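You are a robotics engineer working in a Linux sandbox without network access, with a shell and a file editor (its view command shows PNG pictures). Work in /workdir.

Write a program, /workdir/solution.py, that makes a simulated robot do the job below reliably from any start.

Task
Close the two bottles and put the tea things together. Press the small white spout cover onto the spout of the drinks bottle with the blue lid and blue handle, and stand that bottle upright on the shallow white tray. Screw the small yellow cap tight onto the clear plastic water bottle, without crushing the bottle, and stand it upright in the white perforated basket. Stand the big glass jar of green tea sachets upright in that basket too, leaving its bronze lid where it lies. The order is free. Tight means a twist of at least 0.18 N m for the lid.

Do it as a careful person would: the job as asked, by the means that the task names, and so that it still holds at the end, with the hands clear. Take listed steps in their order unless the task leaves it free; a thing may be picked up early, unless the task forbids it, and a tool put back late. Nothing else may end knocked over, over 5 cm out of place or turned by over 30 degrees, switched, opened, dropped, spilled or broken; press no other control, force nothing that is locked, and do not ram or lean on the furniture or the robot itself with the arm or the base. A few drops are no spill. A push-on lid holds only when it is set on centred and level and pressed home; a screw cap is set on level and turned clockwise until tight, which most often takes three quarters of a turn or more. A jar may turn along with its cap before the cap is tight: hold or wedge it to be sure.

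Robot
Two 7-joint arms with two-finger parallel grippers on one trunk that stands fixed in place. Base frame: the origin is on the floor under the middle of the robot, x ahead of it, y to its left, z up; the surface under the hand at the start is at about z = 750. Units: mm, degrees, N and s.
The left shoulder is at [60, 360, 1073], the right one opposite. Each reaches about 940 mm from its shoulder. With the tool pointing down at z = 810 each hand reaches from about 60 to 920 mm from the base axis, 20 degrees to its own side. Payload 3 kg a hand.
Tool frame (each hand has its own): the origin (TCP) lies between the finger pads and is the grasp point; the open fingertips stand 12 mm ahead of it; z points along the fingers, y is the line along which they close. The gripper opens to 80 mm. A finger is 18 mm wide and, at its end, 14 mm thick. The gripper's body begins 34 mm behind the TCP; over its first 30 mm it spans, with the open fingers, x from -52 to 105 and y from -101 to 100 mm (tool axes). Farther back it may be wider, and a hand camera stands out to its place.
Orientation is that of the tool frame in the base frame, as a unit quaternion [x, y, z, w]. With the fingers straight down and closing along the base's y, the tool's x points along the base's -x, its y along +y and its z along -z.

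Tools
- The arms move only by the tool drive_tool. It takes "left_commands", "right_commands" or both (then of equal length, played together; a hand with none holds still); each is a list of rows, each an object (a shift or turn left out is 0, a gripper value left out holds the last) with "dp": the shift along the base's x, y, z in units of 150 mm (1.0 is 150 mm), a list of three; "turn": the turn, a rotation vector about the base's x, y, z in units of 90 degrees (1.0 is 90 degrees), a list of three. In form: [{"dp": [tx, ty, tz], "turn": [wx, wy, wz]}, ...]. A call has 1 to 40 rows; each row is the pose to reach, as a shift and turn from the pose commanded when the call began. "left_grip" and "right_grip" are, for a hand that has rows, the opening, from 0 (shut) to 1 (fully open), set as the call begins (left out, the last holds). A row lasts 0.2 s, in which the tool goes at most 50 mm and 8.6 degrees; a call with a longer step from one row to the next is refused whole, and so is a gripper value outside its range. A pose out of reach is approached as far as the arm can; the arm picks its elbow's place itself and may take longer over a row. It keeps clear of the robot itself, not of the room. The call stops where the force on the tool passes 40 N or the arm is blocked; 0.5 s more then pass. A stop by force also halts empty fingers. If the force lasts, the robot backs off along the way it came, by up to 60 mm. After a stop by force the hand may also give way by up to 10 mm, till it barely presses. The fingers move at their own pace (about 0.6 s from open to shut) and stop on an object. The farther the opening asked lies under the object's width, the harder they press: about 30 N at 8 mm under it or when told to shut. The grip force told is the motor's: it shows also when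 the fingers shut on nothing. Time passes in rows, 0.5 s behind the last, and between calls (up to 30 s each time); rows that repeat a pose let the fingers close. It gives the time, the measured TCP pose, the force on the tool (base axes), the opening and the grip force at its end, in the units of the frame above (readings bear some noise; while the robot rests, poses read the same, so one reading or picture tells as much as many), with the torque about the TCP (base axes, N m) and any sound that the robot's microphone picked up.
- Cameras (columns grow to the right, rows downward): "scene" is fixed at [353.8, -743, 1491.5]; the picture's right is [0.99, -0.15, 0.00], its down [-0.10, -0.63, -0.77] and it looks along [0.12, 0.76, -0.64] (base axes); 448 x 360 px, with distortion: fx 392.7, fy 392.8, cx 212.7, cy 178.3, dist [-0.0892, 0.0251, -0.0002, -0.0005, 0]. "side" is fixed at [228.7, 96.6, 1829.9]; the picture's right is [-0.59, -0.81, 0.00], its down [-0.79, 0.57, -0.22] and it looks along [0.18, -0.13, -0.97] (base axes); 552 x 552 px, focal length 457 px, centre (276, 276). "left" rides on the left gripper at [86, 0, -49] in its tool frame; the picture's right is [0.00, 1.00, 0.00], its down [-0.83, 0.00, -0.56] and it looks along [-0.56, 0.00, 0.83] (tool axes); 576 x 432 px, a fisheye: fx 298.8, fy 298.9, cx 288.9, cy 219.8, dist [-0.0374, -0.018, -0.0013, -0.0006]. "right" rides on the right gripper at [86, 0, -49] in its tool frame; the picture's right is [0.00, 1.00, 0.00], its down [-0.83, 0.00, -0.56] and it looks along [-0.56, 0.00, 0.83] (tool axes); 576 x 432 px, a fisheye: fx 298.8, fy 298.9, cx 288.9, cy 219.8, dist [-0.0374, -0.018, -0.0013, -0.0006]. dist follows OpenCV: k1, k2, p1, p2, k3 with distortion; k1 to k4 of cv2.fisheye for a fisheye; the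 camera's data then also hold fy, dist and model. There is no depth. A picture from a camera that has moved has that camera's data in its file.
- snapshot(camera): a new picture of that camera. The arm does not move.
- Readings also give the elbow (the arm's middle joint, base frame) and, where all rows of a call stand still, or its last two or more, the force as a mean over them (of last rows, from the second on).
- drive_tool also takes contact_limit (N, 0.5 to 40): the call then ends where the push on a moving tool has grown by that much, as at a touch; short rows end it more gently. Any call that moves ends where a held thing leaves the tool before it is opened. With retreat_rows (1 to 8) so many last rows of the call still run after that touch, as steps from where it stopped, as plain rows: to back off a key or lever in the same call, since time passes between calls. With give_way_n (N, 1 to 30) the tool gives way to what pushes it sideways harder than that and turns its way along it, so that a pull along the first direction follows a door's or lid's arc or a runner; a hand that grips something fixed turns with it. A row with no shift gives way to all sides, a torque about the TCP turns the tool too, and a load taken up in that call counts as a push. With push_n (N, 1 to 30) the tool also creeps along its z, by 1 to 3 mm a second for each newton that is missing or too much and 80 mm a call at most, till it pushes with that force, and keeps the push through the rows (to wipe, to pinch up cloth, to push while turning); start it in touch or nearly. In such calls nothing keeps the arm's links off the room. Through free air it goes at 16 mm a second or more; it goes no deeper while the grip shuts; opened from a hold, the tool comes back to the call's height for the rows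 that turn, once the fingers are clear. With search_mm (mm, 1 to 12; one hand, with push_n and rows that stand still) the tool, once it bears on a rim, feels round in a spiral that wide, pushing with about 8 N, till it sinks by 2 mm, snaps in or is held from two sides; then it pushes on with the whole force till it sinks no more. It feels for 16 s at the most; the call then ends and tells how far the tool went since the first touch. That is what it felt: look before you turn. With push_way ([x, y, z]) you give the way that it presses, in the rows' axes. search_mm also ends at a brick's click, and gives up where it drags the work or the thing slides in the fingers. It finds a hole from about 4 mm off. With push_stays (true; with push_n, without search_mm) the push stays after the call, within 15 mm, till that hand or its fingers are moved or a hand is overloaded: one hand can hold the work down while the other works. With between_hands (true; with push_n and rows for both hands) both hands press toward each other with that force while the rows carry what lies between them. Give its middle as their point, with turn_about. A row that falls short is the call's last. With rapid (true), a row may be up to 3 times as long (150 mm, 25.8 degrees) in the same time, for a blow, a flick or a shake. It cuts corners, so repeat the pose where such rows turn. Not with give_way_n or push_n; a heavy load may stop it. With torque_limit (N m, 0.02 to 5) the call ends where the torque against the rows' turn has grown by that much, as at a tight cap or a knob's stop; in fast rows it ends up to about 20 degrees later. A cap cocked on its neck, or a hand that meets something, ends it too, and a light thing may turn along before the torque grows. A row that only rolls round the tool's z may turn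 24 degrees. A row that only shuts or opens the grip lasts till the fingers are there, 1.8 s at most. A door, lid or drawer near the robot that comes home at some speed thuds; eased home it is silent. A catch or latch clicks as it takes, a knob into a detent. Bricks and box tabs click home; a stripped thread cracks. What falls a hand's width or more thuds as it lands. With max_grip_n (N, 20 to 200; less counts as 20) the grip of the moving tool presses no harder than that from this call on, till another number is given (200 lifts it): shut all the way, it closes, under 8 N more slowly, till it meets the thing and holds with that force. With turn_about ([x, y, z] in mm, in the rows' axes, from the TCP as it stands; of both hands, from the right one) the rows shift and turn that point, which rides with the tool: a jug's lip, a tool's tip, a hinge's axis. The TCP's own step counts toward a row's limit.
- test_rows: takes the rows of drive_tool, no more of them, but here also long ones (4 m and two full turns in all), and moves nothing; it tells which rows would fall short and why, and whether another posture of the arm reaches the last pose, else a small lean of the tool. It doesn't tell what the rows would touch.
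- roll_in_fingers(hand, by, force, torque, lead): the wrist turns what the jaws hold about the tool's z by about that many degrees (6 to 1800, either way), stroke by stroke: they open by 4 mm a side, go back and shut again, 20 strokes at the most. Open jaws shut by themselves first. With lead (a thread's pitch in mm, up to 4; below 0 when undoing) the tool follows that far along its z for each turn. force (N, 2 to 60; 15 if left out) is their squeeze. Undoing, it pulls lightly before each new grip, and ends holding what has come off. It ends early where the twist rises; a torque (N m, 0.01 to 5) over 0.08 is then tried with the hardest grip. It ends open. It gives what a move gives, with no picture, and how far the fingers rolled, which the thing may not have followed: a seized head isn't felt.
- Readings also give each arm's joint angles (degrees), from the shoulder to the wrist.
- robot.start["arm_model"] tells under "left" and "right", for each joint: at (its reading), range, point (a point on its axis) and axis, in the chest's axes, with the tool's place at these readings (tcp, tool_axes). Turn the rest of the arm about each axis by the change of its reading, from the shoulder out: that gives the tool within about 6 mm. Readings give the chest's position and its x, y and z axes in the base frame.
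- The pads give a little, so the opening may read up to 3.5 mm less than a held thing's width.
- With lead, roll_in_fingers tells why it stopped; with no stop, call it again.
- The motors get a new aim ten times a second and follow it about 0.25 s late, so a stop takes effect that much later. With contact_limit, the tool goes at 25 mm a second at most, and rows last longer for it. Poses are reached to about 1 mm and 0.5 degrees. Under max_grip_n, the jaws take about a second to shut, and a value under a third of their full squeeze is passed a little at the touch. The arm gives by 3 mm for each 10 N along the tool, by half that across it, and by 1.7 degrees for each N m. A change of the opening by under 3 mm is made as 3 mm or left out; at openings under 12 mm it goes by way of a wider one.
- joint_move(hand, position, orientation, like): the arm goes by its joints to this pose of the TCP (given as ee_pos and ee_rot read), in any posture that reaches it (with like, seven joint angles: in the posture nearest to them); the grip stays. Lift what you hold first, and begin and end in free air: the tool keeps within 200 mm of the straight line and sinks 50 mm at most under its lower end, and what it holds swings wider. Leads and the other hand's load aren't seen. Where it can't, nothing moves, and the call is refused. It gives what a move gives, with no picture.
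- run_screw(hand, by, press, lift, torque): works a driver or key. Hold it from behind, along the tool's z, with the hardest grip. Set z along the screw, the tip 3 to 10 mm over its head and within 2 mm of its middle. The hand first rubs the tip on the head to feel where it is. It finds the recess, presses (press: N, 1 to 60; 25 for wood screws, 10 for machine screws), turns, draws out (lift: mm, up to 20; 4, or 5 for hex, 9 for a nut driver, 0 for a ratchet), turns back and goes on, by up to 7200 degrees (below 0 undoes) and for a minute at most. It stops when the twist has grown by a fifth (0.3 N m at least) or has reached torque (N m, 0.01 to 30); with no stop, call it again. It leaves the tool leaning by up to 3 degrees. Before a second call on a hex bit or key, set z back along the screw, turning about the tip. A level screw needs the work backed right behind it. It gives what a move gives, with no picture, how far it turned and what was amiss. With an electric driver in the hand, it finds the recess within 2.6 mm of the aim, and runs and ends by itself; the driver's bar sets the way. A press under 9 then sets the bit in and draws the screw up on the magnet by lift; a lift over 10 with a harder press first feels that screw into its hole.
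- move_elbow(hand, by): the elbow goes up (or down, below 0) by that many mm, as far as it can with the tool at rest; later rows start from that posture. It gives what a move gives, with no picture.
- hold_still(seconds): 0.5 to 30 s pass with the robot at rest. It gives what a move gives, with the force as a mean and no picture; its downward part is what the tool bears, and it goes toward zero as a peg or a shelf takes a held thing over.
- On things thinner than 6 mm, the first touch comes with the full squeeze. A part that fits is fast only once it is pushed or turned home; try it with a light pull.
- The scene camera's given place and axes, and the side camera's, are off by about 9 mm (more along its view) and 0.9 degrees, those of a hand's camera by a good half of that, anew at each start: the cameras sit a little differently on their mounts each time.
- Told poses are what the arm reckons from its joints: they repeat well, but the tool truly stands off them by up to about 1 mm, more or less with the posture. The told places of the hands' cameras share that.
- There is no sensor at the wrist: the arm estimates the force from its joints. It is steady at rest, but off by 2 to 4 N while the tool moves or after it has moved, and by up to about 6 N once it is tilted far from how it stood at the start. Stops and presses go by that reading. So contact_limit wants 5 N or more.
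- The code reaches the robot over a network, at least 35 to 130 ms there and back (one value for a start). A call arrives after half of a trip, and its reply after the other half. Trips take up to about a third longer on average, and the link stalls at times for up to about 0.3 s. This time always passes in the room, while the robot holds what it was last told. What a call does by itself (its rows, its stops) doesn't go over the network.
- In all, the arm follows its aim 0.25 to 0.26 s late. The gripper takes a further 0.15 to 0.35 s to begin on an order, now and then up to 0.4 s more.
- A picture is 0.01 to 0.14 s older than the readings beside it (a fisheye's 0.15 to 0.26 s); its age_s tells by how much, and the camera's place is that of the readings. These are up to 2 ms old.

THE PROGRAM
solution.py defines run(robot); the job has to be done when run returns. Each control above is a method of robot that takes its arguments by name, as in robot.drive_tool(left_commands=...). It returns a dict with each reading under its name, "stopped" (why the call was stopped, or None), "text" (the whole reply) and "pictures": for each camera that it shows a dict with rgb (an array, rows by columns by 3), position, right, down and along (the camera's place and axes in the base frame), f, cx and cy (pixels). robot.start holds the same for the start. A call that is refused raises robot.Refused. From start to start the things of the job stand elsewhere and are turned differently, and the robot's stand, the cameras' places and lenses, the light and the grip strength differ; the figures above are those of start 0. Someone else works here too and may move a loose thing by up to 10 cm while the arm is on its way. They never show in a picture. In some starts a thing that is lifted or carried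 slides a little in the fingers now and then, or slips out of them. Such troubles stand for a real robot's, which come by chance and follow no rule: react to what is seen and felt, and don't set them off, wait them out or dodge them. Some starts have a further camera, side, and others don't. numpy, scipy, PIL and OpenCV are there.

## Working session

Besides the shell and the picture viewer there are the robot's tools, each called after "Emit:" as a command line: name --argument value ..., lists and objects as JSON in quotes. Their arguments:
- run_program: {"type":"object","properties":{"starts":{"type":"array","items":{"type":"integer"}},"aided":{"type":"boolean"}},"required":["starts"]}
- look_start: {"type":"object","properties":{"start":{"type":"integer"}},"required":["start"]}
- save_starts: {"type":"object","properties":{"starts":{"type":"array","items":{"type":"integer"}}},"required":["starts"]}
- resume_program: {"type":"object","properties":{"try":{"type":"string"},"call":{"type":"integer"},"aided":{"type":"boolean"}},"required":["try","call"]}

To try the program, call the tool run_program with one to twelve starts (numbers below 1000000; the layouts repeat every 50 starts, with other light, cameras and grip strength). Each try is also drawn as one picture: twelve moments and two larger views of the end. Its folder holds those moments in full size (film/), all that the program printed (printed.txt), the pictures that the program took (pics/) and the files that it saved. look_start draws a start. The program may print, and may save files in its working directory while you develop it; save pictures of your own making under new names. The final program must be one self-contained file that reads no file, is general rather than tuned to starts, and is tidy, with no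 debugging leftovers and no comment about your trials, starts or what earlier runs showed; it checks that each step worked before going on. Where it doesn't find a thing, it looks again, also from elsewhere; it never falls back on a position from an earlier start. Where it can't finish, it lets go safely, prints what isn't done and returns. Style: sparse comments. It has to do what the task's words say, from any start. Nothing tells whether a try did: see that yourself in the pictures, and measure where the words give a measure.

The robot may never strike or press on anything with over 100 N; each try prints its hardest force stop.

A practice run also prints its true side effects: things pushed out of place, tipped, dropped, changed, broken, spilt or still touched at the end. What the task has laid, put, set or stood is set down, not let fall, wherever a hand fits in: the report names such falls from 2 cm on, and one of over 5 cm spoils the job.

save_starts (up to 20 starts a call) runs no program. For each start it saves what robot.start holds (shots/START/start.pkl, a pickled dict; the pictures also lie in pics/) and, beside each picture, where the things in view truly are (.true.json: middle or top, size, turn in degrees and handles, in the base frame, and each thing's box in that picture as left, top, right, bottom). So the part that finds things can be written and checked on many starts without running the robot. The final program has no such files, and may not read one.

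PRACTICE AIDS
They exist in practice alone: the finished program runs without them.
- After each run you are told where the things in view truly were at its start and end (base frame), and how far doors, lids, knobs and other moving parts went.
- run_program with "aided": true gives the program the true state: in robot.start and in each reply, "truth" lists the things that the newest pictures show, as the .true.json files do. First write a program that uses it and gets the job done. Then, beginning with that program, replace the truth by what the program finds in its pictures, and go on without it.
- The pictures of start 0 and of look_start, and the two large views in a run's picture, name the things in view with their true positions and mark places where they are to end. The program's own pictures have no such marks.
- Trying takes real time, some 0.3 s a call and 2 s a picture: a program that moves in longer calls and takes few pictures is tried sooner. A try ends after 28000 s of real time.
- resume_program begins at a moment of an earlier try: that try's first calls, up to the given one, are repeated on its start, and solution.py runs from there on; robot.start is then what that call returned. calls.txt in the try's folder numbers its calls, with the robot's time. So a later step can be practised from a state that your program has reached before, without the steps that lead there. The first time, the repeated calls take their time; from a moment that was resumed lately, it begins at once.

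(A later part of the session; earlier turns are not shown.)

```bash
cd /workdir; cat src/20_rig.py
```

```text
CELL = 12.0
CELLS = mesh(np.arange(170, 1070, CELL), np.arange(-620, 560, CELL))
LINKS = cKDTree(CELLS).query_pairs(2.3 * CELL, output_type="ndarray").T


def cheapest_path(toll, start, goal):
    """A smooth line over the cells from start to goal for the least toll."""
    a, b = LINKS
    weights = np.linalg.norm(CELLS[a] - CELLS[b], axis=1) * (toll[a] + toll[b]) / 2
    first, last = (np.linalg.norm(CELLS - p, axis=1).argmin() for p in (start, goal))
    graph = csr_matrix((weights, (a, b)), (len(CELLS),) * 2)
    cost, toward = dijkstra(graph, directed=False, indices=last, return_predecessors=True)
    cells = [first]
    while cells[-1] != last:
        cells.append(toward[cells[-1]])
    xy = np.r_[[start], CELLS[cells[1:-1]].reshape(-1, 2), [goal]]
    xy = np.stack([np.interp(np.arange(0, len(xy) - 0.9, 0.5), np.arange(len(xy)), c) for c in xy.T], 1)
    for _ in range(8):
        xy[1:-1] = (xy[:-2] + 2 * xy[1:-1] + xy[2:]) / 4
    return xy, cost[first]


class Rig:
    """Moves the arms, keeping them clear of the known things and of each other."""

    MARGIN = 10.0

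    def __init__(self, robot, world):
        self.robot, self.world = robot, world
        self.state = robot.start
        chest = np.array(robot.start["chest position"], float)
        self.arms = {h: Arm(robot.start["arm_model"][h], chest) for h in HANDS}
        self.az = {h: 0.0 for h in HANDS}
        self.home = {h: make_pose((430, 250 * SIDE[h]), 1130, 0) for h in HANDS}
        self.parked = {h: make_pose((260, 530 * SIDE[h]), 1150, 0) for h in HANDS}
        self.home_q = {h: self.follow(h, [self.home[h]])[0][-1] for h in HANDS}

    def pose(self, hand):
        axes = Rotation.from_quat(self.state[hand + "_ee_rot"]).as_matrix()
        az = np.degrees(np.arctan2(-axes[0, 1], axes[1, 1]))
        lean = np.degrees(np.arctan2(-axes[2, 0], -axes[2, 2]))
        return np.r_[self.state[hand + "_ee_pos"], self.az[hand] + wrap(az - self.az[hand]), lean]

    def joints(self, hand):
        return np.radians(self.state[hand + "_joint angles"])

    def gap(self, hand):
        return self.state[hand + "_finger_gap"]

    def force(self, hand):
        return np.array(self.state[hand + "_wrist_force"], float)

    def twist(self, hand):
        return self.state[hand + "_moment"][2]

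    def heard(self):
        return " ".join(line for line in self.state["text"].splitlines() if line.startswith("heard"))

    def call(self, control, **args):
        self.state = getattr(self.robot, control)(**args)
        for hand in HANDS:
            self.az[hand] = self.pose(hand)[3]
        return self.state

    def drive(self, hand, poses, gap=None, **options):
        """Play the poses as rows; returns why it stopped, or None."""
        poses = np.asarray(poses, float)
        while len(poses):
            now = self.pose(hand)
            n = min(40, np.argmax(np.r_[np.abs(poses[:, 3] - now[3]), 999] > 150))
            back = Rotation.from_quat(self.state[hand + "_ee_rot"]).inv()
            turns = (Rotation.from_matrix(tool_axes(poses[:n])) * back).as_rotvec(degrees=True)
            rows = [{"dp": ((p[:3] - now[:3]) / 150).tolist(), "turn": (t / 90).tolist()}
                    for p, t in zip(poses, turns)]
            args = {hand + "_commands": rows}
            if gap is not None:
                args[hand + "_grip"] = float(np.clip(gap / 80, 0, 1))
            stopped = self.call("drive_tool", **args, **options)["stopped"]
            if stopped:
                return stopped
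            poses = poses[n:]
        return None

    def stay(self, hand, rows, gap=None, **options):
        args = {} if gap is None else {hand + "_grip": float(np.clip(gap / 80, 0, 1))}
        return self.call("drive_tool", **{hand + "_commands": [{"dp": [0, 0, 0]}] * rows}, **args, **options)

    def grip(self, hand, gap, **options):
        self.stay(hand, 5, gap, **options)
        return self.gap(hand)

    def move(self, hand, points, gap=None, step=40.0, turn=7.5, within=2.0):
        """Go through the points in free air, and make up what the last one is missed by."""
        points = list(np.atleast_2d(points))
        for _ in range(4):
            path = sample_path([self.pose(hand)] + points, step, turn)
            stopped = self.drive(hand, np.r_[path, path[-1:]], gap)
            if stopped:
                raise Setback(f"the {hand} arm was stopped on its way: {stopped}")
            points = points[-1:]
            miss = self.pose(hand) - points[0]
            if np.linalg.norm(miss[:3]) < within and np.abs(miss[3:]).max() < 1.0:
                return
        if np.linalg.norm(miss[:3]) > 6 or np.abs(miss[3:]).max() > 3:
            raise Setback(f"the {hand} arm fell short")

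    def feel(self, hand, goal, limit=7.0, step=5.0):
        """Move slowly; True if something was touched before the goal."""
        path = sample_path([self.pose(hand), goal], step, 4)
        return bool(self.drive(hand, path, contact_limit=limit))

    def follow(self, hand, points, start=None, q=None):
        """The postures that the arm would pass through, the poses, and whether all are in reach."""
        arm = self.arms[hand]
        path = sample_path([self.pose(hand) if start is None else start] + list(points), 30, 10)
        q, out, ok = self.joints(hand) if q is None else q, [], True
        for pose in path:
            q, short = arm.solve(pose[None], q)
            out.append(q[0])
            ok = ok and short[0] < 2 and arm.strain(q[0]) < 1
            if not ok:
                break
        return np.array(out), path[:len(out)], ok

    def postures(self, hand, poses):
        """The posture for each pose as reached from home, and its strain."""
        arm, q, home = self.arms[hand], self.home_q[hand], self.home[hand]
        for k in np.linspace(0.125, 1, 8):
            between = home + (poses - home) * [k, k, k, min(1, 1.5 * k), k * k]
            q, short = arm.solve(between, q, 3 if k < 1 else 10)
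        return q, np.where(short < 2, arm.strain(q), 9.0)

    def clearance(self, hand, q, poses, gap, target=None, solids=None, other=None):
        """Room round the arm in each posture; the fingers may come near the target."""
        arm, mate = self.arms[hand], self.arms[OTHER[hand]]
        balls, fingers = arm.balls(q), finger_balls(gap)
        solids = solids or self.world.solids([target])
        room = np.minimum(solids.gap(balls, arm.radii), (balls[..., 2] - arm.radii).min(-1) - TABLE + 4)
        room = np.minimum(room, solids.gap(place_balls(poses, fingers), fingers[:, 3]) + 4)
        if target in self.world.things:
            own = Solids([(x, y, 0, 0, 0, r, 0, top) for x, y, r, top in self.world.things[target].columns()])
            room = np.minimum(room, own.gap(balls, arm.radii) + 12)
        theirs = mate.balls(self.joints(OTHER[hand]) if other is None else other)
        between = np.linalg.norm(balls[..., None, :] - theirs, axis=-1) - arm.radii[:, None] - mate.radii
        return np.minimum(room, between.min((-1, -2)) - 5)

    def rate(self, hand, poses, gap, rise=60.0, **context):
        """Cost of working at each pose and coming at it from above; inf where that can't be done."""
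        arm = self.arms[hand]
        q, strain = self.postures(hand, poses)
        cost = np.full(len(poses), np.inf)
        ok = np.flatnonzero(strain < 0.9)
        if len(ok):
            q, poses, strain = q[ok], poses[ok], strain[ok]
            room = self.clearance(hand, q, poses, gap, **context)
            for k in (0.5, 1):
                q, short = arm.solve(poses + UP * rise * k, q)
                strain = np.maximum(strain, np.where(short < 2, arm.strain(q), 9))
                room = np.minimum(room, self.clearance(hand, q, poses + UP * rise * k, gap, **context))
            cost[ok] = np.where((strain < 0.9) & (room > self.MARGIN),
                                3 * strain ** 2 + 3 * np.clip(1 - (room - self.MARGIN) / 30, 0, 1) ** 2, np.inf)
        return cost

    def routes(self, hand, start, goal):
        """Ways from start to goal, the plain ones first."""
        yield [goal]
        for z in (max(start[2], goal[2]), 1020, 1070, 1130):
            a, b = (np.r_[p[:2], max(z, p[2]), p[3:]] for p in (start, goal))
            yield [a, b, goal]
        yield [a, self.home[hand], b, goal]
        rng, detours = np.random.default_rng(0), []
        for _ in range(150):
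            a, b = (p + UP * rng.uniform(0, 60) + np.r_[-rng.uniform(0, 130) * tool_axes(p)[:, 2], 0, 0]
                    * (p[2] < 1120) for p in (start, goal))
            x, y, z, turn, lean = rng.uniform((330, 0, 1050, -0.3, -0.5), (600, 520, 1140, 1.3, 1))
            hub = make_pose((x, y * SIDE[hand]), z, start[3] + np.clip(turn, 0, 1) * (goal[3] - start[3]),
                            max(lean, 0) * (start[4] + goal[4]))
            detours.append([a, hub, b, goal])
        yield from sorted(detours, key=lambda route: np.linalg.norm(np.diff([start] + route, axis=0), axis=1).sum())

    def drift(self, hand, q, pose):
        """How far the shoulder and wrist are turned from their usual posture for this pose."""
        return np.degrees(np.abs(q - self.postures(hand, pose[None])[0][0]))[[0, 2, 4]].max()

    def travel(self, hand, goal, gap=None):
        """Go to the goal by a clear route, if possible one that ends in the usual posture."""
        start, width = self.pose(hand), max(self.gap(hand), gap or 0)
        here = self.clearance(hand, self.joints(hand), start, width)
        allowed = max(45, self.drift(hand, self.joints(hand), start) + 10)
        best = (-np.inf, None)
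        for count, route in enumerate(self.routes(hand, start, goal)):
            if best[0] >= 0 or (count > 50 and best[0] > -25):
                break
            q, path, ok = self.follow(hand, route)
            if not ok:
                continue
            room = self.clearance(hand, q, path, width)
            away = [np.linalg.norm((path - p) * [1, 1, 1, 2, 2], axis=1) for p in (start, goal)]
            wanted = np.minimum(30, np.minimum(here - 2 + away[0] / 5, max(room[-1], self.MARGIN) - 3 + away[1] / 5))
            if (room > min(here - 2, 4)).all():
                score = min(0, (room - wanted).min()) - max(0, self.drift(hand, q[-1], goal) - allowed) / 5
                best = max(best, (score, route), key=lambda option: option[0])
        if best[1] is None:
            raise Setback(f"no clear way for the {hand} hand")
        self.move(hand, best[1], gap)

    def unwind(self, hand):
        """Undo the drift of the shoulder where the upper arm is upright, so that the tool stays put."""
        pose = make_pose((560, 130 * SIDE[hand]), 1130, 0)
        self.travel(hand, pose)
        self.call("move_elbow", hand=hand, by=400)
        usual = self.postures(hand, pose[None])[0][0]
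        balls = self.arms[hand].balls(np.linspace(self.joints(hand), usual, 12))[:, -len(HAND_BALLS):]
        note('unwind', np.degrees(self.joints(hand)), np.abs(balls - balls[0]).max())  #D
        if np.abs(balls - balls[0]).max() < 45:
            self.call("joint_move", hand=hand, position=pose[:3].tolist(), orientation=[0, 1, 0, 0],
                      like=np.degrees(usual).tolist())

    def park(self, hand):
        if np.abs(self.pose(hand) - self.parked[hand]).max() > 10:
            if self.drift(hand, self.joints(hand), self.pose(hand)) > 40:
                with suppress(Setback, self.robot.Refused):
                    self.unwind(hand)
            self.travel(hand, self.parked[hand])

    def carry_route(self, hand, name, start, goal, q=None):
        """A low way for the held thing, round tall things and over flat ones, and its cost."""
        thing, solids = self.world.things[name], self.world.solids([name])
        columns = np.array(thing.columns())[[0, -1] if name == "blue" else [0]]
        offsets = turned(columns[:, :2] - start[:2], -start[3])
        height = solids.top - TABLE
        low = height < 100

        def assess(xy):
            gone, left = (np.linalg.norm(xy - p[:2], axis=1) for p in (start, goal))
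            az = start[3] + (goal[3] - start[3]) * np.clip(1.4 * gone / (gone + left + 1e-9) - 0.2, 0, 1)
            beside = np.min([solids.plan_distance(xy + turned(o, az)) - c[2] for o, c in zip(offsets, columns)], 0)
            lift = np.where((beside < 18) & low, height + 24, 19).max(1)
            poses = make_pose(xy, start[2] - (thing.foot - TABLE), az, start[4])
            balls = place_balls(poses + UP * lift[:, None], HAND_BALLS)
            return poses, lift, np.minimum(beside[:, ~low].min(1), solids.gap(balls, HAND_BALLS[:, 3]))

        ends = np.array([start[:2], goal[:2]])
        least = min(12, assess(ends)[2].min() - 2)
        poses, lift, room = assess(CELLS)
        wrist = poses[:, :2] - 250 * np.sin(np.radians(start[4])) * heading(poses[:, 3])
        reach = np.linalg.norm(wrist - self.arms[hand].points[0, :2], axis=1)
        off_table = np.maximum(self.world.corner[0] + 60 - CELLS[:, 0], 0)
        toll = 1 + lift / 40 + 12 * np.clip(1 - room / 40, 0, 1) ** 2 + 500 * (room < least)
        toll += (np.maximum(np.abs(reach - 490) - 240, 0) + off_table) / 5
        xy, cost = cheapest_path(toll, *ends)
        poses, lift, room = assess(xy)
        along = np.r_[0, np.linalg.norm(np.diff(xy, axis=0), axis=1).cumsum()]
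        poses[:, 2] += (lift - 1.5 * np.maximum(np.abs(along[:, None] - along) - 12, 0)).max(1)
        qs, path, ok = self.follow(hand, np.r_[poses[:-1:3], poses[-1:]], start, q)
        if ok and room.min() > least - 1 and self.clearance(hand, qs, path, 30, solids=solids).min() > 6:
            return poses, cost
        return None, np.inf

    def glide(self, hand, poses, speed=22.0):
        """Follow the poses smoothly, speeding up and slowing down gently."""
        poses = np.r_[[self.pose(hand)], poses]
        along = np.r_[0, np.linalg.norm(np.diff(poses, axis=0) * [1, 1, 1, 4, 4], axis=1).cumsum()]
        marks, v = [0.0], 0.0
        while marks[-1] < along[-1]:
            v = min(speed, v + 4, np.sqrt(8 * (along[-1] - marks[-1])) + 1)
            marks.append(min(marks[-1] + v, along[-1]))
        return self.drive(hand, np.stack([np.interp(marks[1:] + marks[-1:], along, c) for c in poses.T], 1))
```

```bash
cd /workdir; cat src/40_job.py
```

```text
# How things are taken: (height of the TCP, opening beforehand, width held, greatest lean).
GRIPS = {
    "water": (207, 58, 28, 60),
    "capped": (213, 60, 31, 40),
    "jar": (187, 30, 4.6, 30),
    "blue": (186, 40, 11, 30),
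    "cap": (14, 54, 31, 0),
    "cover": (25, 46, 23, 0),
}
HOVER = 60.0
HOLD_Z, HOLD_LEAN = TABLE + 132, 80.0
CAP_SEAT = 206.5
TIGHT = 0.3


def spread(spots, apart, most):
    """The first few spots that lie apart from one another."""
    kept = []
    for spot in spots:
        if all(np.linalg.norm(spot - other) > apart for other in kept):
            kept.append(spot)
            if len(kept) == most:
                break
    return kept


class Job:
    def __init__(self, robot):
        self.world = World()
        self.things = self.world.things
        self.rig = Rig(robot, self.world)
        self.eyes = Eyes(self.rig)
        self.tight = self.pressed = False

    def grip_of(self, name):
        return GRIPS["capped" if name == "water" and self.tight else name]

    def ways(self, hand, name):
        """Ways to take a thing: (heading, lean, side of the jar's rim)."""
        lean = self.grip_of(name)[3]
        return mesh(np.arange(-210, 91, 15) * SIDE[hand], np.arange(-lean, lean + 1, 10),
                    (-1, 1) if name == "jar" else (0,))

    def grasp_pose(self, thing, way):
        az, lean, side = np.moveaxis(way, -1, 0)
        xy = thing.xy + thing.grip + JAR_RIM * side[..., None] * heading(az + 90)
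        return make_pose(xy, thing.foot + self.grip_of(thing.name)[0], az, lean)

    def rate_ways(self, hand, thing, **context):
        ways = self.ways(hand, thing.name)
        cost = self.rig.rate(hand, self.grasp_pose(thing, ways), self.grip_of(thing.name)[1], HOVER, **context)
        return cost + np.abs(ways[:, 1]) / 25 + np.abs(ways[:, 0] + 30 * SIDE[hand]) / 200

    def landing(self, name, goal, turn):
        thing = self.things[name]
        return Thing(name, goal.xy, thing.yaw + turn, goal.foot, turned(thing.grip, turn))

    def plan_transfer(self, name, goals):
        """The best hand, way to take, way to set down and goal; None if there is none."""
        rig, thing, solids = self.rig, self.things[name], self.world.solids([name])
        best = (np.inf, None)
        for hand in HANDS:
            ways, pick = self.ways(hand, name), self.rate_ways(hand, thing, target=name)
            if not np.isfinite(pick).any():
                continue
            turn = ways[:, 0] - ways[:, :1]
            same = (ways[:, None, 1:] == ways[:, 1:]).all(-1) & (np.abs(turn) < 140)
            for goal in goals:
                pairs = np.where(same, pick[:, None] + self.rate_ways(hand, goal, solids=solids) + np.abs(turn) / 150, np.inf)
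                for _ in range(5):
                    i, j = np.unravel_index(pairs.argmin(), pairs.shape)
                    if pairs[i, j] >= best[0]:
                        break
                    start = self.grasp_pose(thing, ways[i])
                    end = self.grasp_pose(self.landing(name, goal, turn[i, j]), ways[j])
                    effort = rig.carry_route(hand, name, start, end, rig.postures(hand, start[None])[0][0])[1]
                    if pairs[i, j] + effort / 300 < best[0]:
                        best = (pairs[i, j] + effort / 300, (hand, ways[i], ways[j], goal))
                    if np.isfinite(effort):
                        break
                    near = [(np.abs(ways - ways[k]) <= (30, 10, 0)).all(1) for k in (i, j)]
                    pairs[np.ix_(*near)] = np.inf
        return best[1]

    def holds(self, hand, name):
        return abs(self.rig.gap(hand) - self.grip_of(name)[2]) < 3.6

    def let_go(self, hand, name):
        self.rig.grip(hand, self.grip_of(name)[1])
        self.rig.move(hand, self.rig.pose(hand) + UP * HOVER)

    def take(self, hand, name, way):
        rig, opening = self.rig, self.grip_of(name)[1]
        rig.travel(hand, self.grasp_pose(self.things[name], way) + UP * HOVER, opening)
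        for rise in (34, None):
            before = self.things[name].xy
            thing = self.eyes.look(hand, name)
            if np.linalg.norm(thing.xy - before) > 15:
                rig.move(hand, np.r_[rig.pose(hand)[:2], (self.grasp_pose(thing, way) + UP * HOVER)[2:]])
                raise Setback(f"the {name} isn't where it was")
            if rise:
                rig.move(hand, self.grasp_pose(thing, way) + UP * rise, within=1.0)
        grasp = self.grasp_pose(thing, way)
        if np.linalg.norm((rig.pose(hand) - grasp)[:2]) > 1.0:
            rig.move(hand, np.r_[grasp[:2], rig.pose(hand)[2], grasp[3:]], within=1.0)
        if not rig.feel(hand, grasp):
            rig.grip(hand, 0, max_grip_n=200)
            if self.holds(hand, name):
                return grasp
        self.let_go(hand, name)
        raise Setback(f"the {name} wasn't gripped")

    def set_down(self, hand, name, end):
        rig = self.rig
        if rig.pose(hand)[2] > end[2] + 26:
            rig.glide(hand, [end + UP * 22], 12)
        touched = rig.feel(hand, end - UP * 6, 5, 3)
        note('set down', name, touched, rig.pose(hand) - end, rig.gap(hand))  #D
        self.let_go(hand, name)

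    def transfer(self, name, plan):
        rig, (hand, way, last, goal) = self.rig, plan
        note('transfer', name, hand, way, last, self.things[name].xy, goal.xy)  #D
        grasp = self.take(hand, name, way)
        landing = self.landing(name, goal, last[0] - way[0])
        end = self.grasp_pose(landing, last)
        route = rig.carry_route(hand, name, grasp, end)[0]
        if route is None:
            self.let_go(hand, name)
            raise Setback(f"no way to carry the {name}")
        stopped = rig.glide(hand, route)
        if stopped or not self.holds(hand, name):
            st(rig, hand, 'LOST'); Rec.tag = 'lost'; rig.robot.snapshot(camera=hand); tr(name)  #D
            self.let_go(hand, name)
            self.things[name].xy = self.things[name].xy + (rig.pose(hand) - grasp)[:2]
            self.eyes.look(hand, name)
            raise Setback(f"the {name} was lost on the way: {stopped}")
        Rec.tag = 'over_' + name; rig.robot.snapshot(camera=hand); tr(name); st(rig, hand, 'over')  #D
        self.things[name] = landing
        self.set_down(hand, name, end)
        self.eyes.look(hand, name)
        rig.park(hand)

    def plan_relay(self, name, goals):
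        """A transfer to a spot from which one of the goals can be reached."""
        thing = self.things[name]
        spots, spare = self.world.free_spots(ROUND[name][0][0] + 10, [name], 30)
        detour = np.linalg.norm(spots - thing.xy, axis=1) + np.linalg.norm(spots - goals[0].xy, axis=1)
        cost = np.linalg.norm(spots - (560, 0), axis=1) + detour - 2 * np.minimum(spare, 60)
        for spot in spread(spots[np.argsort(cost)], 60, 10):
            plan = self.plan_transfer(name, [Thing(name, spot)])
            if plan:
                self.things[name] = self.landing(name, plan[3], plan[2][0] - plan[1][0])
                onward = self.plan_transfer(name, goals)
                self.things[name] = thing
                if onward:
                    return plan
        return None

    def move_thing(self, name, goals):
        """Carry it to one of the goals, by way of a spot in between where no hand reaches both."""
        for _ in range(2):
            plan = self.plan_transfer(name, goals) or self.plan_relay(name, goals)
            if plan is None:
                break
            self.transfer(name, plan)
            if plan[3] in goals:
                return
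        raise Setback(f"the {name} can't be carried there now")

    def inside(self, name, box):
        if name not in self.things or box not in self.things:
            return False
        length, width = BOXES[box][:2]
        room = np.array([length, width]) / 2 - ROUND[name][0][0]
        return bool((np.abs(self.things[box].local(self.things[name].xy)) < room).all())

    def slots(self, name, box):
        holder = self.things[box]
        foot = TABLE + BOXES[box][3]
        if box == "tray":
            return [Thing(name, holder.xy, foot=foot)]
        mate, offset = {"jar": ("water", 45), "water": ("jar", 69)}[name]
        sides = [-np.sign(holder.local(self.things[mate].xy)[0])] if self.inside(mate, box) else (-1, 1)
        return [Thing(name, holder.xy + s * offset * heading(holder.yaw), foot=foot) for s in sides]

    def put_in(self, name, box):
        self.move_thing(name, self.slots(name, box))
        if not self.inside(name, box):
            raise Setback(f"the {name} isn't in the {box}")

    def hold_pose(self, xy, az, back=0.0, rise=0.0):
        return make_pose(xy - (3 + back) * heading(az), HOLD_Z + rise, az, HOLD_LEAN)

    def stations(self, spots, bias):
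        """Ways to work on the water bottle at these spots, best first: (spot, holder, its heading, the other's)."""
        rig, solids = self.rig, self.world.solids(["water"])
        options = []
        bias = bias + 4 * np.clip(1 - (np.linalg.norm(spots - self.things["cap"].xy, axis=1) - 140) / 50, 0, 2)
        for holder in HANDS:
            if self.rate_ways(OTHER[holder], self.things["cap"], solids=self.world.solids(["cap", "water"])).min() == np.inf:
                continue
            grid = mesh(np.arange(len(spots)), -SIDE[holder] * np.arange(20, 121, 20))
            k, az = grid[:, 0].astype(int), grid[:, 1]
            cost = sum(rig.rate(holder, self.hold_pose(spots[k], az, back, rise), 80, 20, solids=solids)
                       for back, rise in ((0, 0), (20, 0), (65, 65))) * 0.7
            cost += bias[k] + np.abs(np.abs(az) - 85) / 60
            options += [(c, i, holder, a) for c, i, a in zip(cost, k, az) if np.isfinite(c)]
        for _, i, holder, az in sorted(options)[:120]:
            hand, bottle = OTHER[holder], Thing("water", spots[i])
            posture = rig.postures(holder, self.hold_pose(spots[i], az)[None])[0][0]
            turns = np.arange(-180, 61, 30) * SIDE[hand]
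            cost = rig.rate(hand, make_pose(spots[i], TABLE + 218, turns), 50, 80, solids=solids, other=posture)
            sweep = np.convolve(cost, np.ones(5), "valid") + np.abs(turns[2:-2] + 60 * SIDE[hand]) / 100
            fetch = self.rate_ways(hand, self.things["cap"], solids=self.world.solids(["cap", "water"], [bottle]))
            if sweep.min() < np.inf and fetch.min() < (np.inf if len(spots) == 1 else 2.5):
                yield spots[i], holder, az, turns[2:-2][sweep.argmin()] - 45

    def station(self):
        """Bring the water bottle to where one hand can hold it while the other screws."""
        for _ in range(3):
            here = self.things["water"].xy
            for station in self.stations(here[None], np.zeros(1)):
                return station
            spots, spare = self.world.free_spots(33, ["water"], 25)
            bias = np.linalg.norm(spots - here, axis=1) / 150 + np.clip(1 - spare / 60, 0, 1)
            spots = spread((station[0] for station in self.stations(spots, bias)), 45, 4)
            if not spots:
                break
            self.move_thing("water", [Thing("water", spot) for spot in spots])
        raise Setback("there is no room to work on the water bottle")

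    def fetch(self, hand, name):
        """Pick up the cap or the cover."""
        cost = self.rate_ways(hand, self.things[name], target=name)
        if cost.min() == np.inf:
            raise Setback(f"the {name} can't be reached now")
        grasp = self.take(hand, name, self.ways(hand, name)[cost.argmin()])
        self.rig.move(hand, grasp + UP * HOVER)
        del self.things[name]

    def seat(self, hand, name, onto, az, top, seat):
        """Lower the held cap or cover over the neck or spout, whose top and seat are given."""
        rig, height = self.rig, GRIPS[name][0]
        for attempt in range(4):
            for rise in (50, 14):
                thing = self.things[onto]
                rig.move(hand, make_pose(thing.xy + thing.grip, thing.foot + top + height + rise, az), within=1.0)
                self.eyes.look(hand, onto)
                offset = self.eyes.held(hand, name)
            thing = self.things[onto]
            pose = make_pose(thing.xy + thing.grip - offset[:2], thing.foot - offset[2], az)
            rig.move(hand, pose + UP * (top + 5), within=0.5)
            rig.feel(hand, pose + UP * (seat - 4), 5, 2)
            note('seat', name, rig.pose(hand)[2] - pose[2] - seat, offset)  #D
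            if rig.pose(hand)[2] - pose[2] > (top + seat) / 2:
                rig.stay(hand, 5, push_n=6, search_mm=4)
                note('searched', rig.pose(hand) - pose - UP * seat)  #D
            if rig.pose(hand)[2] - pose[2] < seat + 3:
                return
            rig.move(hand, rig.pose(hand) + UP * 15)
        raise Setback(f"the {name} doesn't go on")

    def screw_cap(self):
        rig = self.rig
        _, holder, hold_az, az = self.station()
        hand = OTHER[holder]
        note('station', self.things['water'].xy, holder, hold_az, az)  #D
        self.fetch(hand, "cap")
        rig.travel(hand, make_pose(self.things["water"].xy, TABLE + 330, az))
        xy = self.eyes.look(hand, "water").xy
        rig.travel(holder, self.hold_pose(xy, hold_az, 65, 65), 80)
        xy = self.eyes.look(hand, "water").xy
        rig.move(holder, self.hold_pose(xy, hold_az, 20), step=15)
        rig.feel(holder, self.hold_pose(xy, hold_az))
        rig.grip(holder, 0, max_grip_n=20)
        st(rig, holder, 'hold'); Rec.tag = 'hold'; rig.robot.snapshot(camera=holder)  #D
        self.seat(hand, "cap", "water", az, MOUTH_Z, CAP_SEAT)
        rig.stay(hand, 5, push_n=5)
        reply = rig.call("roll_in_fingers", hand=hand, by=900, force=15, torque=TIGHT, lead=3)
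        note('rolled', reply.get('fingers rolled'), reply['stopped'], rig.heard()); tr('cap', 'water')  #D
        rig.grip(hand, 0)
        rest = rig.twist(holder)
        for _ in range(8):
            rig.drive(hand, [rig.pose(hand) - [0, 0, 0, 3, 0]] * 5)
            note('twist', rest - rig.twist(holder), rig.twist(hand), rig.heard())  #D
            if rest - rig.twist(holder) > TIGHT:
                break
        self.tight = True
        self.let_go(hand, "cap")
        rig.grip(holder, 80, max_grip_n=200)
        rig.move(holder, [self.hold_pose(xy, hold_az, 20), self.hold_pose(xy, hold_az, 65, 65)], step=15)
        self.eyes.look(hand, "water")
        tr('cap', 'water')  #D
        rig.park(hand)
        rig.park(holder)

    def press_cover(self):
        rig, blue = self.rig, self.things["blue"]
        options = []
        for hand in HANDS:
            turns = self.ways(hand, "cover")[:, 0]
            cost = rig.rate(hand, make_pose(blue.xy + blue.grip, blue.foot + LID_Z + 25, turns), 46, 80, target="blue")
            cost += np.abs(turns + 30 * SIDE[hand]) / 200
            fetch = self.rate_ways(hand, self.things["cover"], target="cover").min()
            options.append((cost.min() + fetch, hand, turns[cost.argmin()]))
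        cost, hand, az = min(options)
        if cost == np.inf:
            raise Setback("no hand reaches both the cover and the spout")
        note('cover', hand, az, cost)  #D
        self.fetch(hand, "cover")
        rig.travel(hand, make_pose(blue.xy + blue.grip, blue.foot + SPOUT_Z + 90, az))
        self.seat(hand, "cover", "blue", az, SPOUT_Z, LID_Z)
        for force in (12, 18, 24, 30):
            rig.stay(hand, 8, push_n=force)
            st(rig, hand, f'push{force} {rig.heard()}'); tr('cover')  #D
            if "snap" in rig.heard():
                self.pressed = True
                break
        self.let_go(hand, "cover")
        self.eyes.look(hand, "blue")
        rig.park(hand)
        if not self.pressed:
            raise Setback("the cover didn't snap")

    def steps(self):
        """Each part of the job: (what it is, whether it is done, whether it may begin, how it is done)."""
        on_tray = self.inside("blue", "tray")
        return [
            ("screw the cap tight", self.tight, True, self.screw_cap),
            ("stand the jar in the basket", self.inside("jar", "basket"), True, lambda: self.put_in("jar", "basket")),
            ("stand the water bottle in the basket", self.inside("water", "basket"), self.tight,
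             lambda: self.put_in("water", "basket")),
            ("stand the drinks bottle on the tray", on_tray, True, lambda: self.put_in("blue", "tray")),
            ("press the spout cover on", self.pressed, on_tray, self.press_cover),
        ]

    def run(self):
        self.eyes.survey()
        tries = {}
        while True:
            todo = [(tries.get(text, 0) // 2, k, text, act) for k, (text, done, ready, act) in enumerate(self.steps())
                    if ready and not done and tries.get(text, 0) < 4]
            if not todo:
                break
            _, _, text, act = min(todo)
            tries[text] = tries.get(text, 0) + 1
            note('STEP', text)  #D
            try:
                act()
            except (Setback, KeyError) as why:
                note('SETBACK', why, _tb.format_exc().splitlines()[-4].strip()); print('SETBACK', text, why)  #D
                for hand in HANDS:
                    self.rig.park(hand)
                self.eyes.refresh()
        for text, done, _, _ in self.steps():
            if not done:
                print("not done:", text)


def run(robot):
    robot = Rec(robot)  #D
    Job(robot).run()
```

```bash
cd /workdir; cat dev/teyes.py dev/prelude.py dev/off.py dev/mk.sh dev/lg.sh dev/show.py; echo ------; cat dev/vis0.py dev/cal.py
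```

```text
class Eyes:
    def __init__(s,rig): s.rig=rig; s.world=rig.world; s.things=rig.world.things
    def snap(s,h,tag): Rec.tag=tag; s.rig.robot.snapshot(camera=h)
    def tour(s,views,tag):
        rig=s.rig
        for h in HANDS:
            for x,y,z,az,lean in views:
                try: rig.travel(h,make_pose((x,y*SIDE[h]),z,az*SIDE[h],lean),80)
                except Setback as e: note('view skipped',h,x,y,e); continue
                s.snap(h,tag)
            rig.park(h)
    def survey(s):
        rig=s.rig
        for h in HANDS:
            rig.move(h,make_pose((400,260*SIDE[h]),1150,0,-20)); s.snap(h,'first')
        for h in HANDS: rig.park(h)
        j=true_thing('jar').xy; d=np.round((j-[705,-38.5])/50)*50; s.world.corner=np.array([240,445.])+d
        s.world.litter=[(639+d[0],301+d[1],3,80,38,0,0,760),(820+d[0],-200+d[1],0,0,0,48,0,772),(589+d[0],-374+d[1],0,65,35,0,0,805)]
        dx=d[0]*0.7
        s.tour([(560+dx,180,1130,0,0),(560+dx,40,1100,50,0),(620+dx,160,1100,-60,0),(560+dx,120,1100,-150,-10),(430+dx,200,1080,-90,0)],'survey')
        s.refresh(False)
        note('missing',[n for n in NAMES if n not in s.things],'shift',d)
    def refresh(s,tour=True):
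        if tour: s.tour([(560,180,1130,0,0),(560,120,1100,-150,-10)],'again')
        for n in NAMES:
            t=true_thing(n)
            if t and not(n in('cap','cover') and t.foot>850): s.things[n]=t
    def look(s,h,n):
        s.snap(h,'look_'+n); s.things[n]=true_thing(n); return s.things[n]
    def held(s,h,n):
        t=true_thing(n); tr(n); o=np.r_[t.xy,t.foot]-s.rig.pose(h)[:3]
        return o*(np.abs(o)>1.2)


import pickle as _pk, time as _time, builtins as _b, traceback as _tb
np.set_printoptions(precision=1, suppress=True, linewidth=200)
_LOG = None
def note(*a):
    global _LOG
    if _LOG is None: _LOG = open('log.txt', 'w')
    _b.print(f'[{Rec.n}|{Rec.t:.0f}]', *[round(x, 2) if isinstance(x, float) else x for x in a], file=_LOG, flush=True)
WATCH = ['water bottle', 'big glass jar', 'blue bottle lid', 'lid', 'white spout cover', 'white plastic basket', 'shallow white tray', 'pink phone', 'game controller', 'bronze jar lid']
class Rec:
    n = 0; t = 0; truth = {}; k = 0; tag = ''
    def __init__(s, r):
        s.r = r; s.start = r.start; s.Refused = r.Refused; s.last = r.start; s.eat(r.start)
    def eat(s, r):
        if 'left_ee_pos' in r: s.last = r; Rec.t = r['t']
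        for x in r.get('truth') or []:
            o = Rec.truth.get(x['name']); Rec.truth[x['name']] = x
            if o and 'centre' in o and 'centre' in x and 'sachet' not in x['name'] and x['name'] in WATCH:
                d = np.linalg.norm(np.subtract(o['centre'], x['centre']))
                near = min(np.linalg.norm(np.subtract(s.last[h + '_ee_pos'], x['centre'])[:2]) + 99 * (s.last[h + '_grasp_force'] < 8) for h in HANDS)
                if (d > 4 and near > 60) or abs(o.get('tilt', 0) - x.get('tilt', 0)) > 2:
                    note('MOVED', x['name'], o['centre'], '->', x['centre'], 'yaw', o['yaw'], x['yaw'], 'tilt', x.get('tilt'), 'L', s.last['left_ee_pos'], 'R', s.last['right_ee_pos'])
        if r.get('text') and 'heard' in r['text']: note('HEARD', r['text'].splitlines()[-1])
        if r.get('stopped') and 'as much as was asked' not in r['stopped']: note('STOP', r['stopped'][:200])
    def __getattr__(s, name):
        f = getattr(s.r, name)
        def g(**kw):
            r = f(**kw)
            if name != 'test_rows': Rec.n += 1
            s.eat(r)
            if name == 'snapshot':
                c = kw['camera']; d = dict(r['pictures'][c]); d.pop('rgb')
                d.update(cam=c, truth=r.get('truth'), n=Rec.n, tag=Rec.tag, state={k: v for k, v in s.last.items() if k.startswith(('left_', 'right_'))})
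                d['png'] = cv2.imencode('.png', r['pictures'][c]['rgb'][..., ::-1])[1]
                _pk.dump(d, open(f'v{Rec.n:03d}_{c}_{Rec.tag}.pkl', 'wb')); Rec.tag = ''
            return r
        return g
def st(rig, h, tag=''):
    L = rig.state
    note(tag, h, rig.pose(h), 'F', L[h+'_wrist_force'], 'M', L[h+'_moment'], 'gap', L[h+'_finger_gap'], 'gf', L[h+'_grasp_force'], 'q', np.round(L[h+'_joint angles']).astype(int), (L.get('stopped') or '')[:70])
NAMES = {'water': 'water bottle', 'jar': 'big glass jar', 'blue': 'blue drinks bottle', 'cap': 'lid', 'cover': 'white spout cover', 'basket': 'white basket', 'tray': 'shallow white tray'}
def tr(*names):
    for n in names:
        t = Rec.truth.get(NAMES.get(n, n))
        if t: note('    T', n, t.get('centre', t.get('top')), 'yaw', t['yaw'], 'tilt', t.get('tilt'), t.get('foot_top_z'))
def true_thing(n, T=None):
    t = (T or Rec.truth).get(NAMES[n])
    if not t: return None
    xy = np.array(t.get('centre', t.get('top'))[:2]); foot = t.get('foot_top_z', [750])[0]
    if n == 'blue':
        return Thing(n, xy - 21 * heading(t['yaw']), t['yaw'], foot, turned([2.7, -7.3], t['yaw']))
    return Thing(n, xy, t['yaw'], foot)
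import sys,os,glob,pickle,json
src=''.join(open(f).read() for f in sorted(glob.glob('/workdir/src/*.py')))+open('/workdir/dev/prelude.py').read()
exec(compile(src,'all','exec'))
def note(*a): print(*[round(x,2) if isinstance(x,float) else x for x in a])
from mont import mont
class Fake:
    Refused=RuntimeError
    def __init__(s,n): s.start=pickle.load(open(f'/workdir/shots/{n}/start.pkl','rb'))
def rd(f):
    d=pickle.load(open(f,'rb'))
    if 'png' in d: d['rgb']=cv2.imdecode(d['png'],1)[...,::-1].copy()
    return d
#!/bin/bash
cd /workdir; cat src/*.py dev/prelude.py $1 > solution.py; python3 -c "import ast;ast.parse(open('solution.py').read())"
#!/bin/bash
# usage: lg.sh RUN [pattern]
for d in /workdir/runs/$1_start*; do echo "== $(basename $d)"; grep -E "${2:-MOVED|STOP|SETBACK|LOST|missing|skipped|searched|rolled|set down|HEARD}" $d/log.txt | grep -v "STOP the twist" | cut -c1-${3:-190}; done
import sys; sys.path.insert(0,'/workdir/dev')
import pickle,cv2,glob
from mont import mont
out,cols,scale=sys.argv[1],int(sys.argv[2]),float(sys.argv[3])
fs=sys.argv[4:]
mont([cv2.imdecode(pickle.load(open(f,'rb'))['png'],1) if f.endswith('pkl') else f for f in fs],out,cols,scale,[f[-34:-4] for f in fs])
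------
import numpy as np, cv2, pickle, glob
from scipy.spatial.transform import Rotation as Rot
from scipy.optimize import least_squares
np.set_printoptions(precision=2,suppress=True,linewidth=160)
class V:
    def __init__(s,d,corr=None):
        s.d=d; s.rgb=d['rgb']; s.cam=d['cam']
        s.R0=np.array([d['right'],d['down'],d['along']],float).T
        u,_,vt=np.linalg.svd(s.R0); s.R0=u@vt
        s.p0=np.array(d['position'],float)
        s.f=np.array([d['f'],d.get('fy',d['f'])]); s.c=np.array([d['cx'],d['cy']]); s.k=np.array(d['dist'])
        s.set(np.zeros(6) if corr is None else corr)
    def set(s,c):
        s.p=s.p0+s.R0@c[:3]; s.R=s.R0@Rot.from_rotvec(c[3:6],degrees=True).as_matrix()
    def proj(s,P):
        q=(np.asarray(P,float)-s.p)@s.R
        r=np.hypot(q[...,0],q[...,1])+1e-9; t=np.arctan2(r,q[...,2]); t2=t*t;k=s.k
        td=t*(1+t2*(k[0]+t2*(k[1]+t2*(k[2]+t2*k[3]))))
        return q[...,:2]*(td/r)[...,None]*s.f+s.c
    def cray(s,uv):
        m=(np.asarray(uv,float)-s.c)/s.f; td=np.hypot(m[...,0],m[...,1])+1e-9; t=td.copy();k=s.k
        for _ in range(8):
            t2=t*t; t=td/(1+t2*(k[0]+t2*(k[1]+t2*(k[2]+t2*k[3]))))
        return np.concatenate([m*(np.sin(t)/td)[...,None],np.cos(t)[...,None]],-1)
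    def ray(s,uv): return s.cray(uv)@s.R.T
    def onz(s,uv,z):
        r=s.ray(uv); return s.p+r*((z-s.p[2])/r[...,2])[...,None]
    def ortho(s,c,z,half,res):
        g=np.arange(-half,half+1e-6,res); X,Y=np.meshgrid(c[0]+g,c[1]-g)
        uv=s.proj(np.stack([X,Y,np.full_like(X,z)],-1)).astype(np.float32)
        return cv2.remap(s.rgb,uv[...,0],uv[...,1],cv2.INTER_CUBIC)
    def plane(s,o,a,b,ra,rb,res):
        A,B=np.meshgrid(np.arange(ra[0],ra[1],res),np.arange(rb[1],rb[0],-res))
        uv=s.proj(np.array(o)+A[...,None]*np.array(a)+B[...,None]*np.array(b)).astype(np.float32)
        return cv2.remap(s.rgb,uv[...,0],uv[...,1],cv2.INTER_CUBIC)
def load(run,cam=None):
    vs=[V(pickle.load(open(f,'rb'))) for f in sorted(glob.glob(run+'/v*.pkl')) if cam is None or '_'+cam+'_' in f]
    return vs
def feats(v):
    g=cv2.cvtColor(v.rgb,cv2.COLOR_RGB2GRAY)
    m=np.zeros_like(g); cv2.circle(m,(int(v.c[0]),int(v.c[1])),280,255,-1)
    m[300:,60:200]=0; m[300:,380:520]=0; m[400:]=0
    sift=cv2.SIFT_create(contrastThreshold=0.012,enable_precise_upscale=True)
    k,d=sift.detectAndCompute(g,m)
    d=np.sqrt(d/d.sum(1,keepdims=True))
    v.uv=np.array([x.pt for x in k]); v.des=d; v.sz=np.array([x.size for x in k])
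def calib(vs,verbose=True,off=0):
    for v in vs: v.set(np.zeros(6)); feats(v)
    M=[]
    for i,a in enumerate(vs):
        for j,b in enumerate(vs):
            if j<=i: continue
            base=b.p-a.p
            if np.linalg.norm(base)<15: continue
            D=2-2*a.des@b.des.T
            nn=D.argmin(1); back=D.argmin(0); ds=np.partition(D,1,axis=1)
            ok=(back[nn]==np.arange(len(nn)))&(ds[:,0]<0.7*ds[:,1])
            ia=np.nonzero(ok)[0]; ib=nn[ia]
            for x,y in zip(ia,ib): M.append((i,j,*a.cray(a.uv[x]+off),*b.cray(b.uv[y]+off),max(a.sz[x],b.sz[y])))
    M=np.array(M); I=M[:,0].astype(int); J=M[:,1].astype(int)
    R0=np.array([v.R0 for v in vs]); P0=np.array([v.p0 for v in vs])
    def res(c):
        R=R0@Rot.from_rotvec(c[3:6],degrees=True).as_matrix(); P=P0+R0@c[:3]
        a=np.einsum('nij,nj->ni',R[I],M[:,2:5]); b=np.einsum('nij,nj->ni',R[J],M[:,5:8]); t=P[J]-P[I]
        na=np.cross(t,a); nb=np.cross(t,b)
        return 299*np.sum(na*b,1)/np.sqrt((na**2).sum(1)+(nb**2).sum(1))
    c=np.zeros(6); w=1/np.maximum(1,M[:,8]/3)
    for sc in (4,2,1,0.5,0.4):
        k=np.abs(res(c))<sc*4
        r=least_squares(lambda c:np.r_[(res(c)*w)[k]/sc,c[:3]/5,c[3:]/0.5],c,loss='cauchy'); c=r.x
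    e=res(c); cov=np.linalg.inv(r.jac.T@r.jac)
    if verbose: print(len(M),'inl',(abs(e)<1).sum(),'med',np.median(abs(e[k])).round(2),'c',c,'sd',np.sqrt(np.diag(cov)))
    for v in vs: v.set(c)
    return c
from vis0 import *
import time
RES=1.5; X0,X1,Y0,Y1=180,1000,-560,560; TZ=750.
gx=np.arange(X0,X1,RES); gy=np.arange(Y0,Y1,RES)
GRID=np.stack([*np.meshgrid(gx,gy),np.full((len(gy),len(gx)),TZ)],-1)
def clear_mask(v):
    m=np.zeros(v.rgb.shape[:2],np.uint8); cv2.circle(m,(int(v.c[0]),int(v.c[1])),285,1,-1)
    for s in(1,-1):
        cv2.fillPoly(m,[np.int32([(289+s*x,y) for x,y in[(95,300),(175,300),(235,400),(235,440),(135,440),(95,380)]])],0)
    m[415:]=0; m[:2]=0
    cv2.fillPoly(m,[np.int32([(0,355),(170,420),(0,440)]),np.int32([(576,355),(406,420),(576,440)])],0)
    return m
def grain(v):
    uv=v.proj(GRID).astype(np.float32)
    g=np.log(v.rgb.astype(np.float32).mean(2)+8)
    o=cv2.remap(g,uv[...,0],uv[...,1],cv2.INTER_CUBIC)
    ok=cv2.remap(clear_mask(v),uv[...,0],uv[...,1],cv2.INTER_NEAREST)>0
    d=GRID-v.p; dist=np.linalg.norm(d,axis=-1); ok&=dist*dist/-d[...,2]<1100
    o=cv2.GaussianBlur(o,(0,0),1.0)-cv2.GaussianBlur(o,(0,0),4)
    return np.tanh(o/0.03),ok
def matches(vs,search,H=14,stride=28):
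    G=[grain(v) for v in vs]; out=[]
    k=np.ones((2*H+1,2*H+1),np.uint8)
    oks=[cv2.erode(g[1].astype(np.uint8),k)>0 for g in G]
    S=H+search
    for r in range(S,len(gy)-S,stride):
        for c in range(S,len(gx)-S,stride):
            ids=[i for i in range(len(vs)) if oks[i][r,c]]
            for n,i in enumerate(ids[:-1]):
                t=G[i][0][r-H:r+H+1,c-H:c+H+1]
                for j in ids[n+1:]:
                    m=cv2.matchTemplate(G[j][0][r-S:r+S+1,c-S:c+S+1],t,cv2.TM_CCOEFF_NORMED)
                    _,pk,_,(x,y)=cv2.minMaxLoc(m)
                    if pk<0.7 or not(0<x<2*search and 0<y<2*search): continue
                    q=m[y-1:y+2,x-1:x+2].astype(float)
                    hxy=(q[0,0]+q[2,2]-q[0,2]-q[2,0])/4
                    Hs=-np.array([[q[1,0]+q[1,2]-2*pk,hxy],[hxy,q[0,1]+q[2,1]-2*pk]])
                    w,U=np.linalg.eigh(Hs)
                    if w[0]<=1e-4: continue
                    d=np.linalg.solve(Hs,[(q[1,2]-q[1,0])/2,(q[2,1]-q[0,1])/2])
                    if abs(d).max()>1.5: continue
                    P=GRID[r,c]; Q=P+np.r_[(np.array([x,y])+d-search)*RES,0]
                    W=(U*np.sqrt(w/(1.02-pk))).T
                    out.append((i,j,*vs[i].cray(vs[i].proj(P)),*vs[j].cray(vs[j].proj(Q)),*W.ravel()))
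    return np.array(out)
def calibrate(vs,verbose=True,freez=False,perview=False):
    cams=sorted({v.cam for v in vs}); K=np.array([cams.index(v.cam) for v in vs]); nc=len(cams)
    R0=np.array([v.R0 for v in vs]); P0=np.array([v.p0 for v in vs])
    x=np.zeros(6*nc+1); sig=np.r_[np.tile([4,4,4,.4,.4,.4],nc),5 if freez else 0.01]
    for search,scales in((14,(6,3,1.5)),(4,(1,0.6))):
        t=time.time(); M=matches(vs,search); I=M[:,0].astype(int); J=M[:,1].astype(int); W=M[:,8:].reshape(-1,2,2)
        def res(x):
            c=x[:-1].reshape(-1,6)[K]
            R=R0@Rot.from_rotvec(c[:,3:],degrees=True).as_matrix(); P=P0+np.einsum('nij,nj->ni',R0,c[:,:3])
            def hit(k,r):
                r=np.einsum('nij,nj->ni',R[k],r); return P[k,:2]+r[:,:2]*((TZ+x[-1]-P[k,2])/r[:,2])[:,None]
            return np.einsum('nij,nj->ni',W,hit(I,M[:,2:5])-hit(J,M[:,5:8])).ravel()
        for sc in scales:
            r=least_squares(lambda x:np.r_[res(x)/sc,x/sig*0.5],x,loss='cauchy',x_scale=sig,ftol=1e-4); x=r.x
        for v,k in zip(vs,K): v.set(x[6*k:6*k+6])
        e=abs(res(x)).reshape(-1,2).max(1)
        if verbose: print(cams,len(M),'inl',(e<1).sum(),'med %.2f'%np.median(e),x,'%.1fs'%(time.time()-t))
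    return x
def yellow(v):
    f=v.rgb.astype(np.float32); return (f[...,0]-f[...,2])/(f[...,0]+f[...,2]+20)
def blobxy(v,c,z,half=30):
    o=v.ortho(c,z,half,0.5).astype(np.float32); y=(o[...,0]-o[...,2])/(o[...,0]+o[...,2]+20)
    lo=np.median(y); hi=y[55:66,55:66].mean()
    w=np.clip((y-lo)/(hi-lo)*3-1,0,1); g=np.arange(-half,half+1e-6,0.5)
    return np.array([(w.sum(0)*g).sum(),-(w.sum(1)*g).sum()])/w.sum()
if __name__=='__main__':
  for run,cap in(('runs/004_start17',(730,200)),('runs/004_start5',(530,200))):
    for cam in('left','right',None):
        vs=load(run,cam); calibrate(vs)
        print(' cap',*[blobxy(v,cap,756.5).round(1) for v in vs if abs(v.proj([*cap,756])-v.c).max()<200])
    calibrate(vs,freez=True)
```

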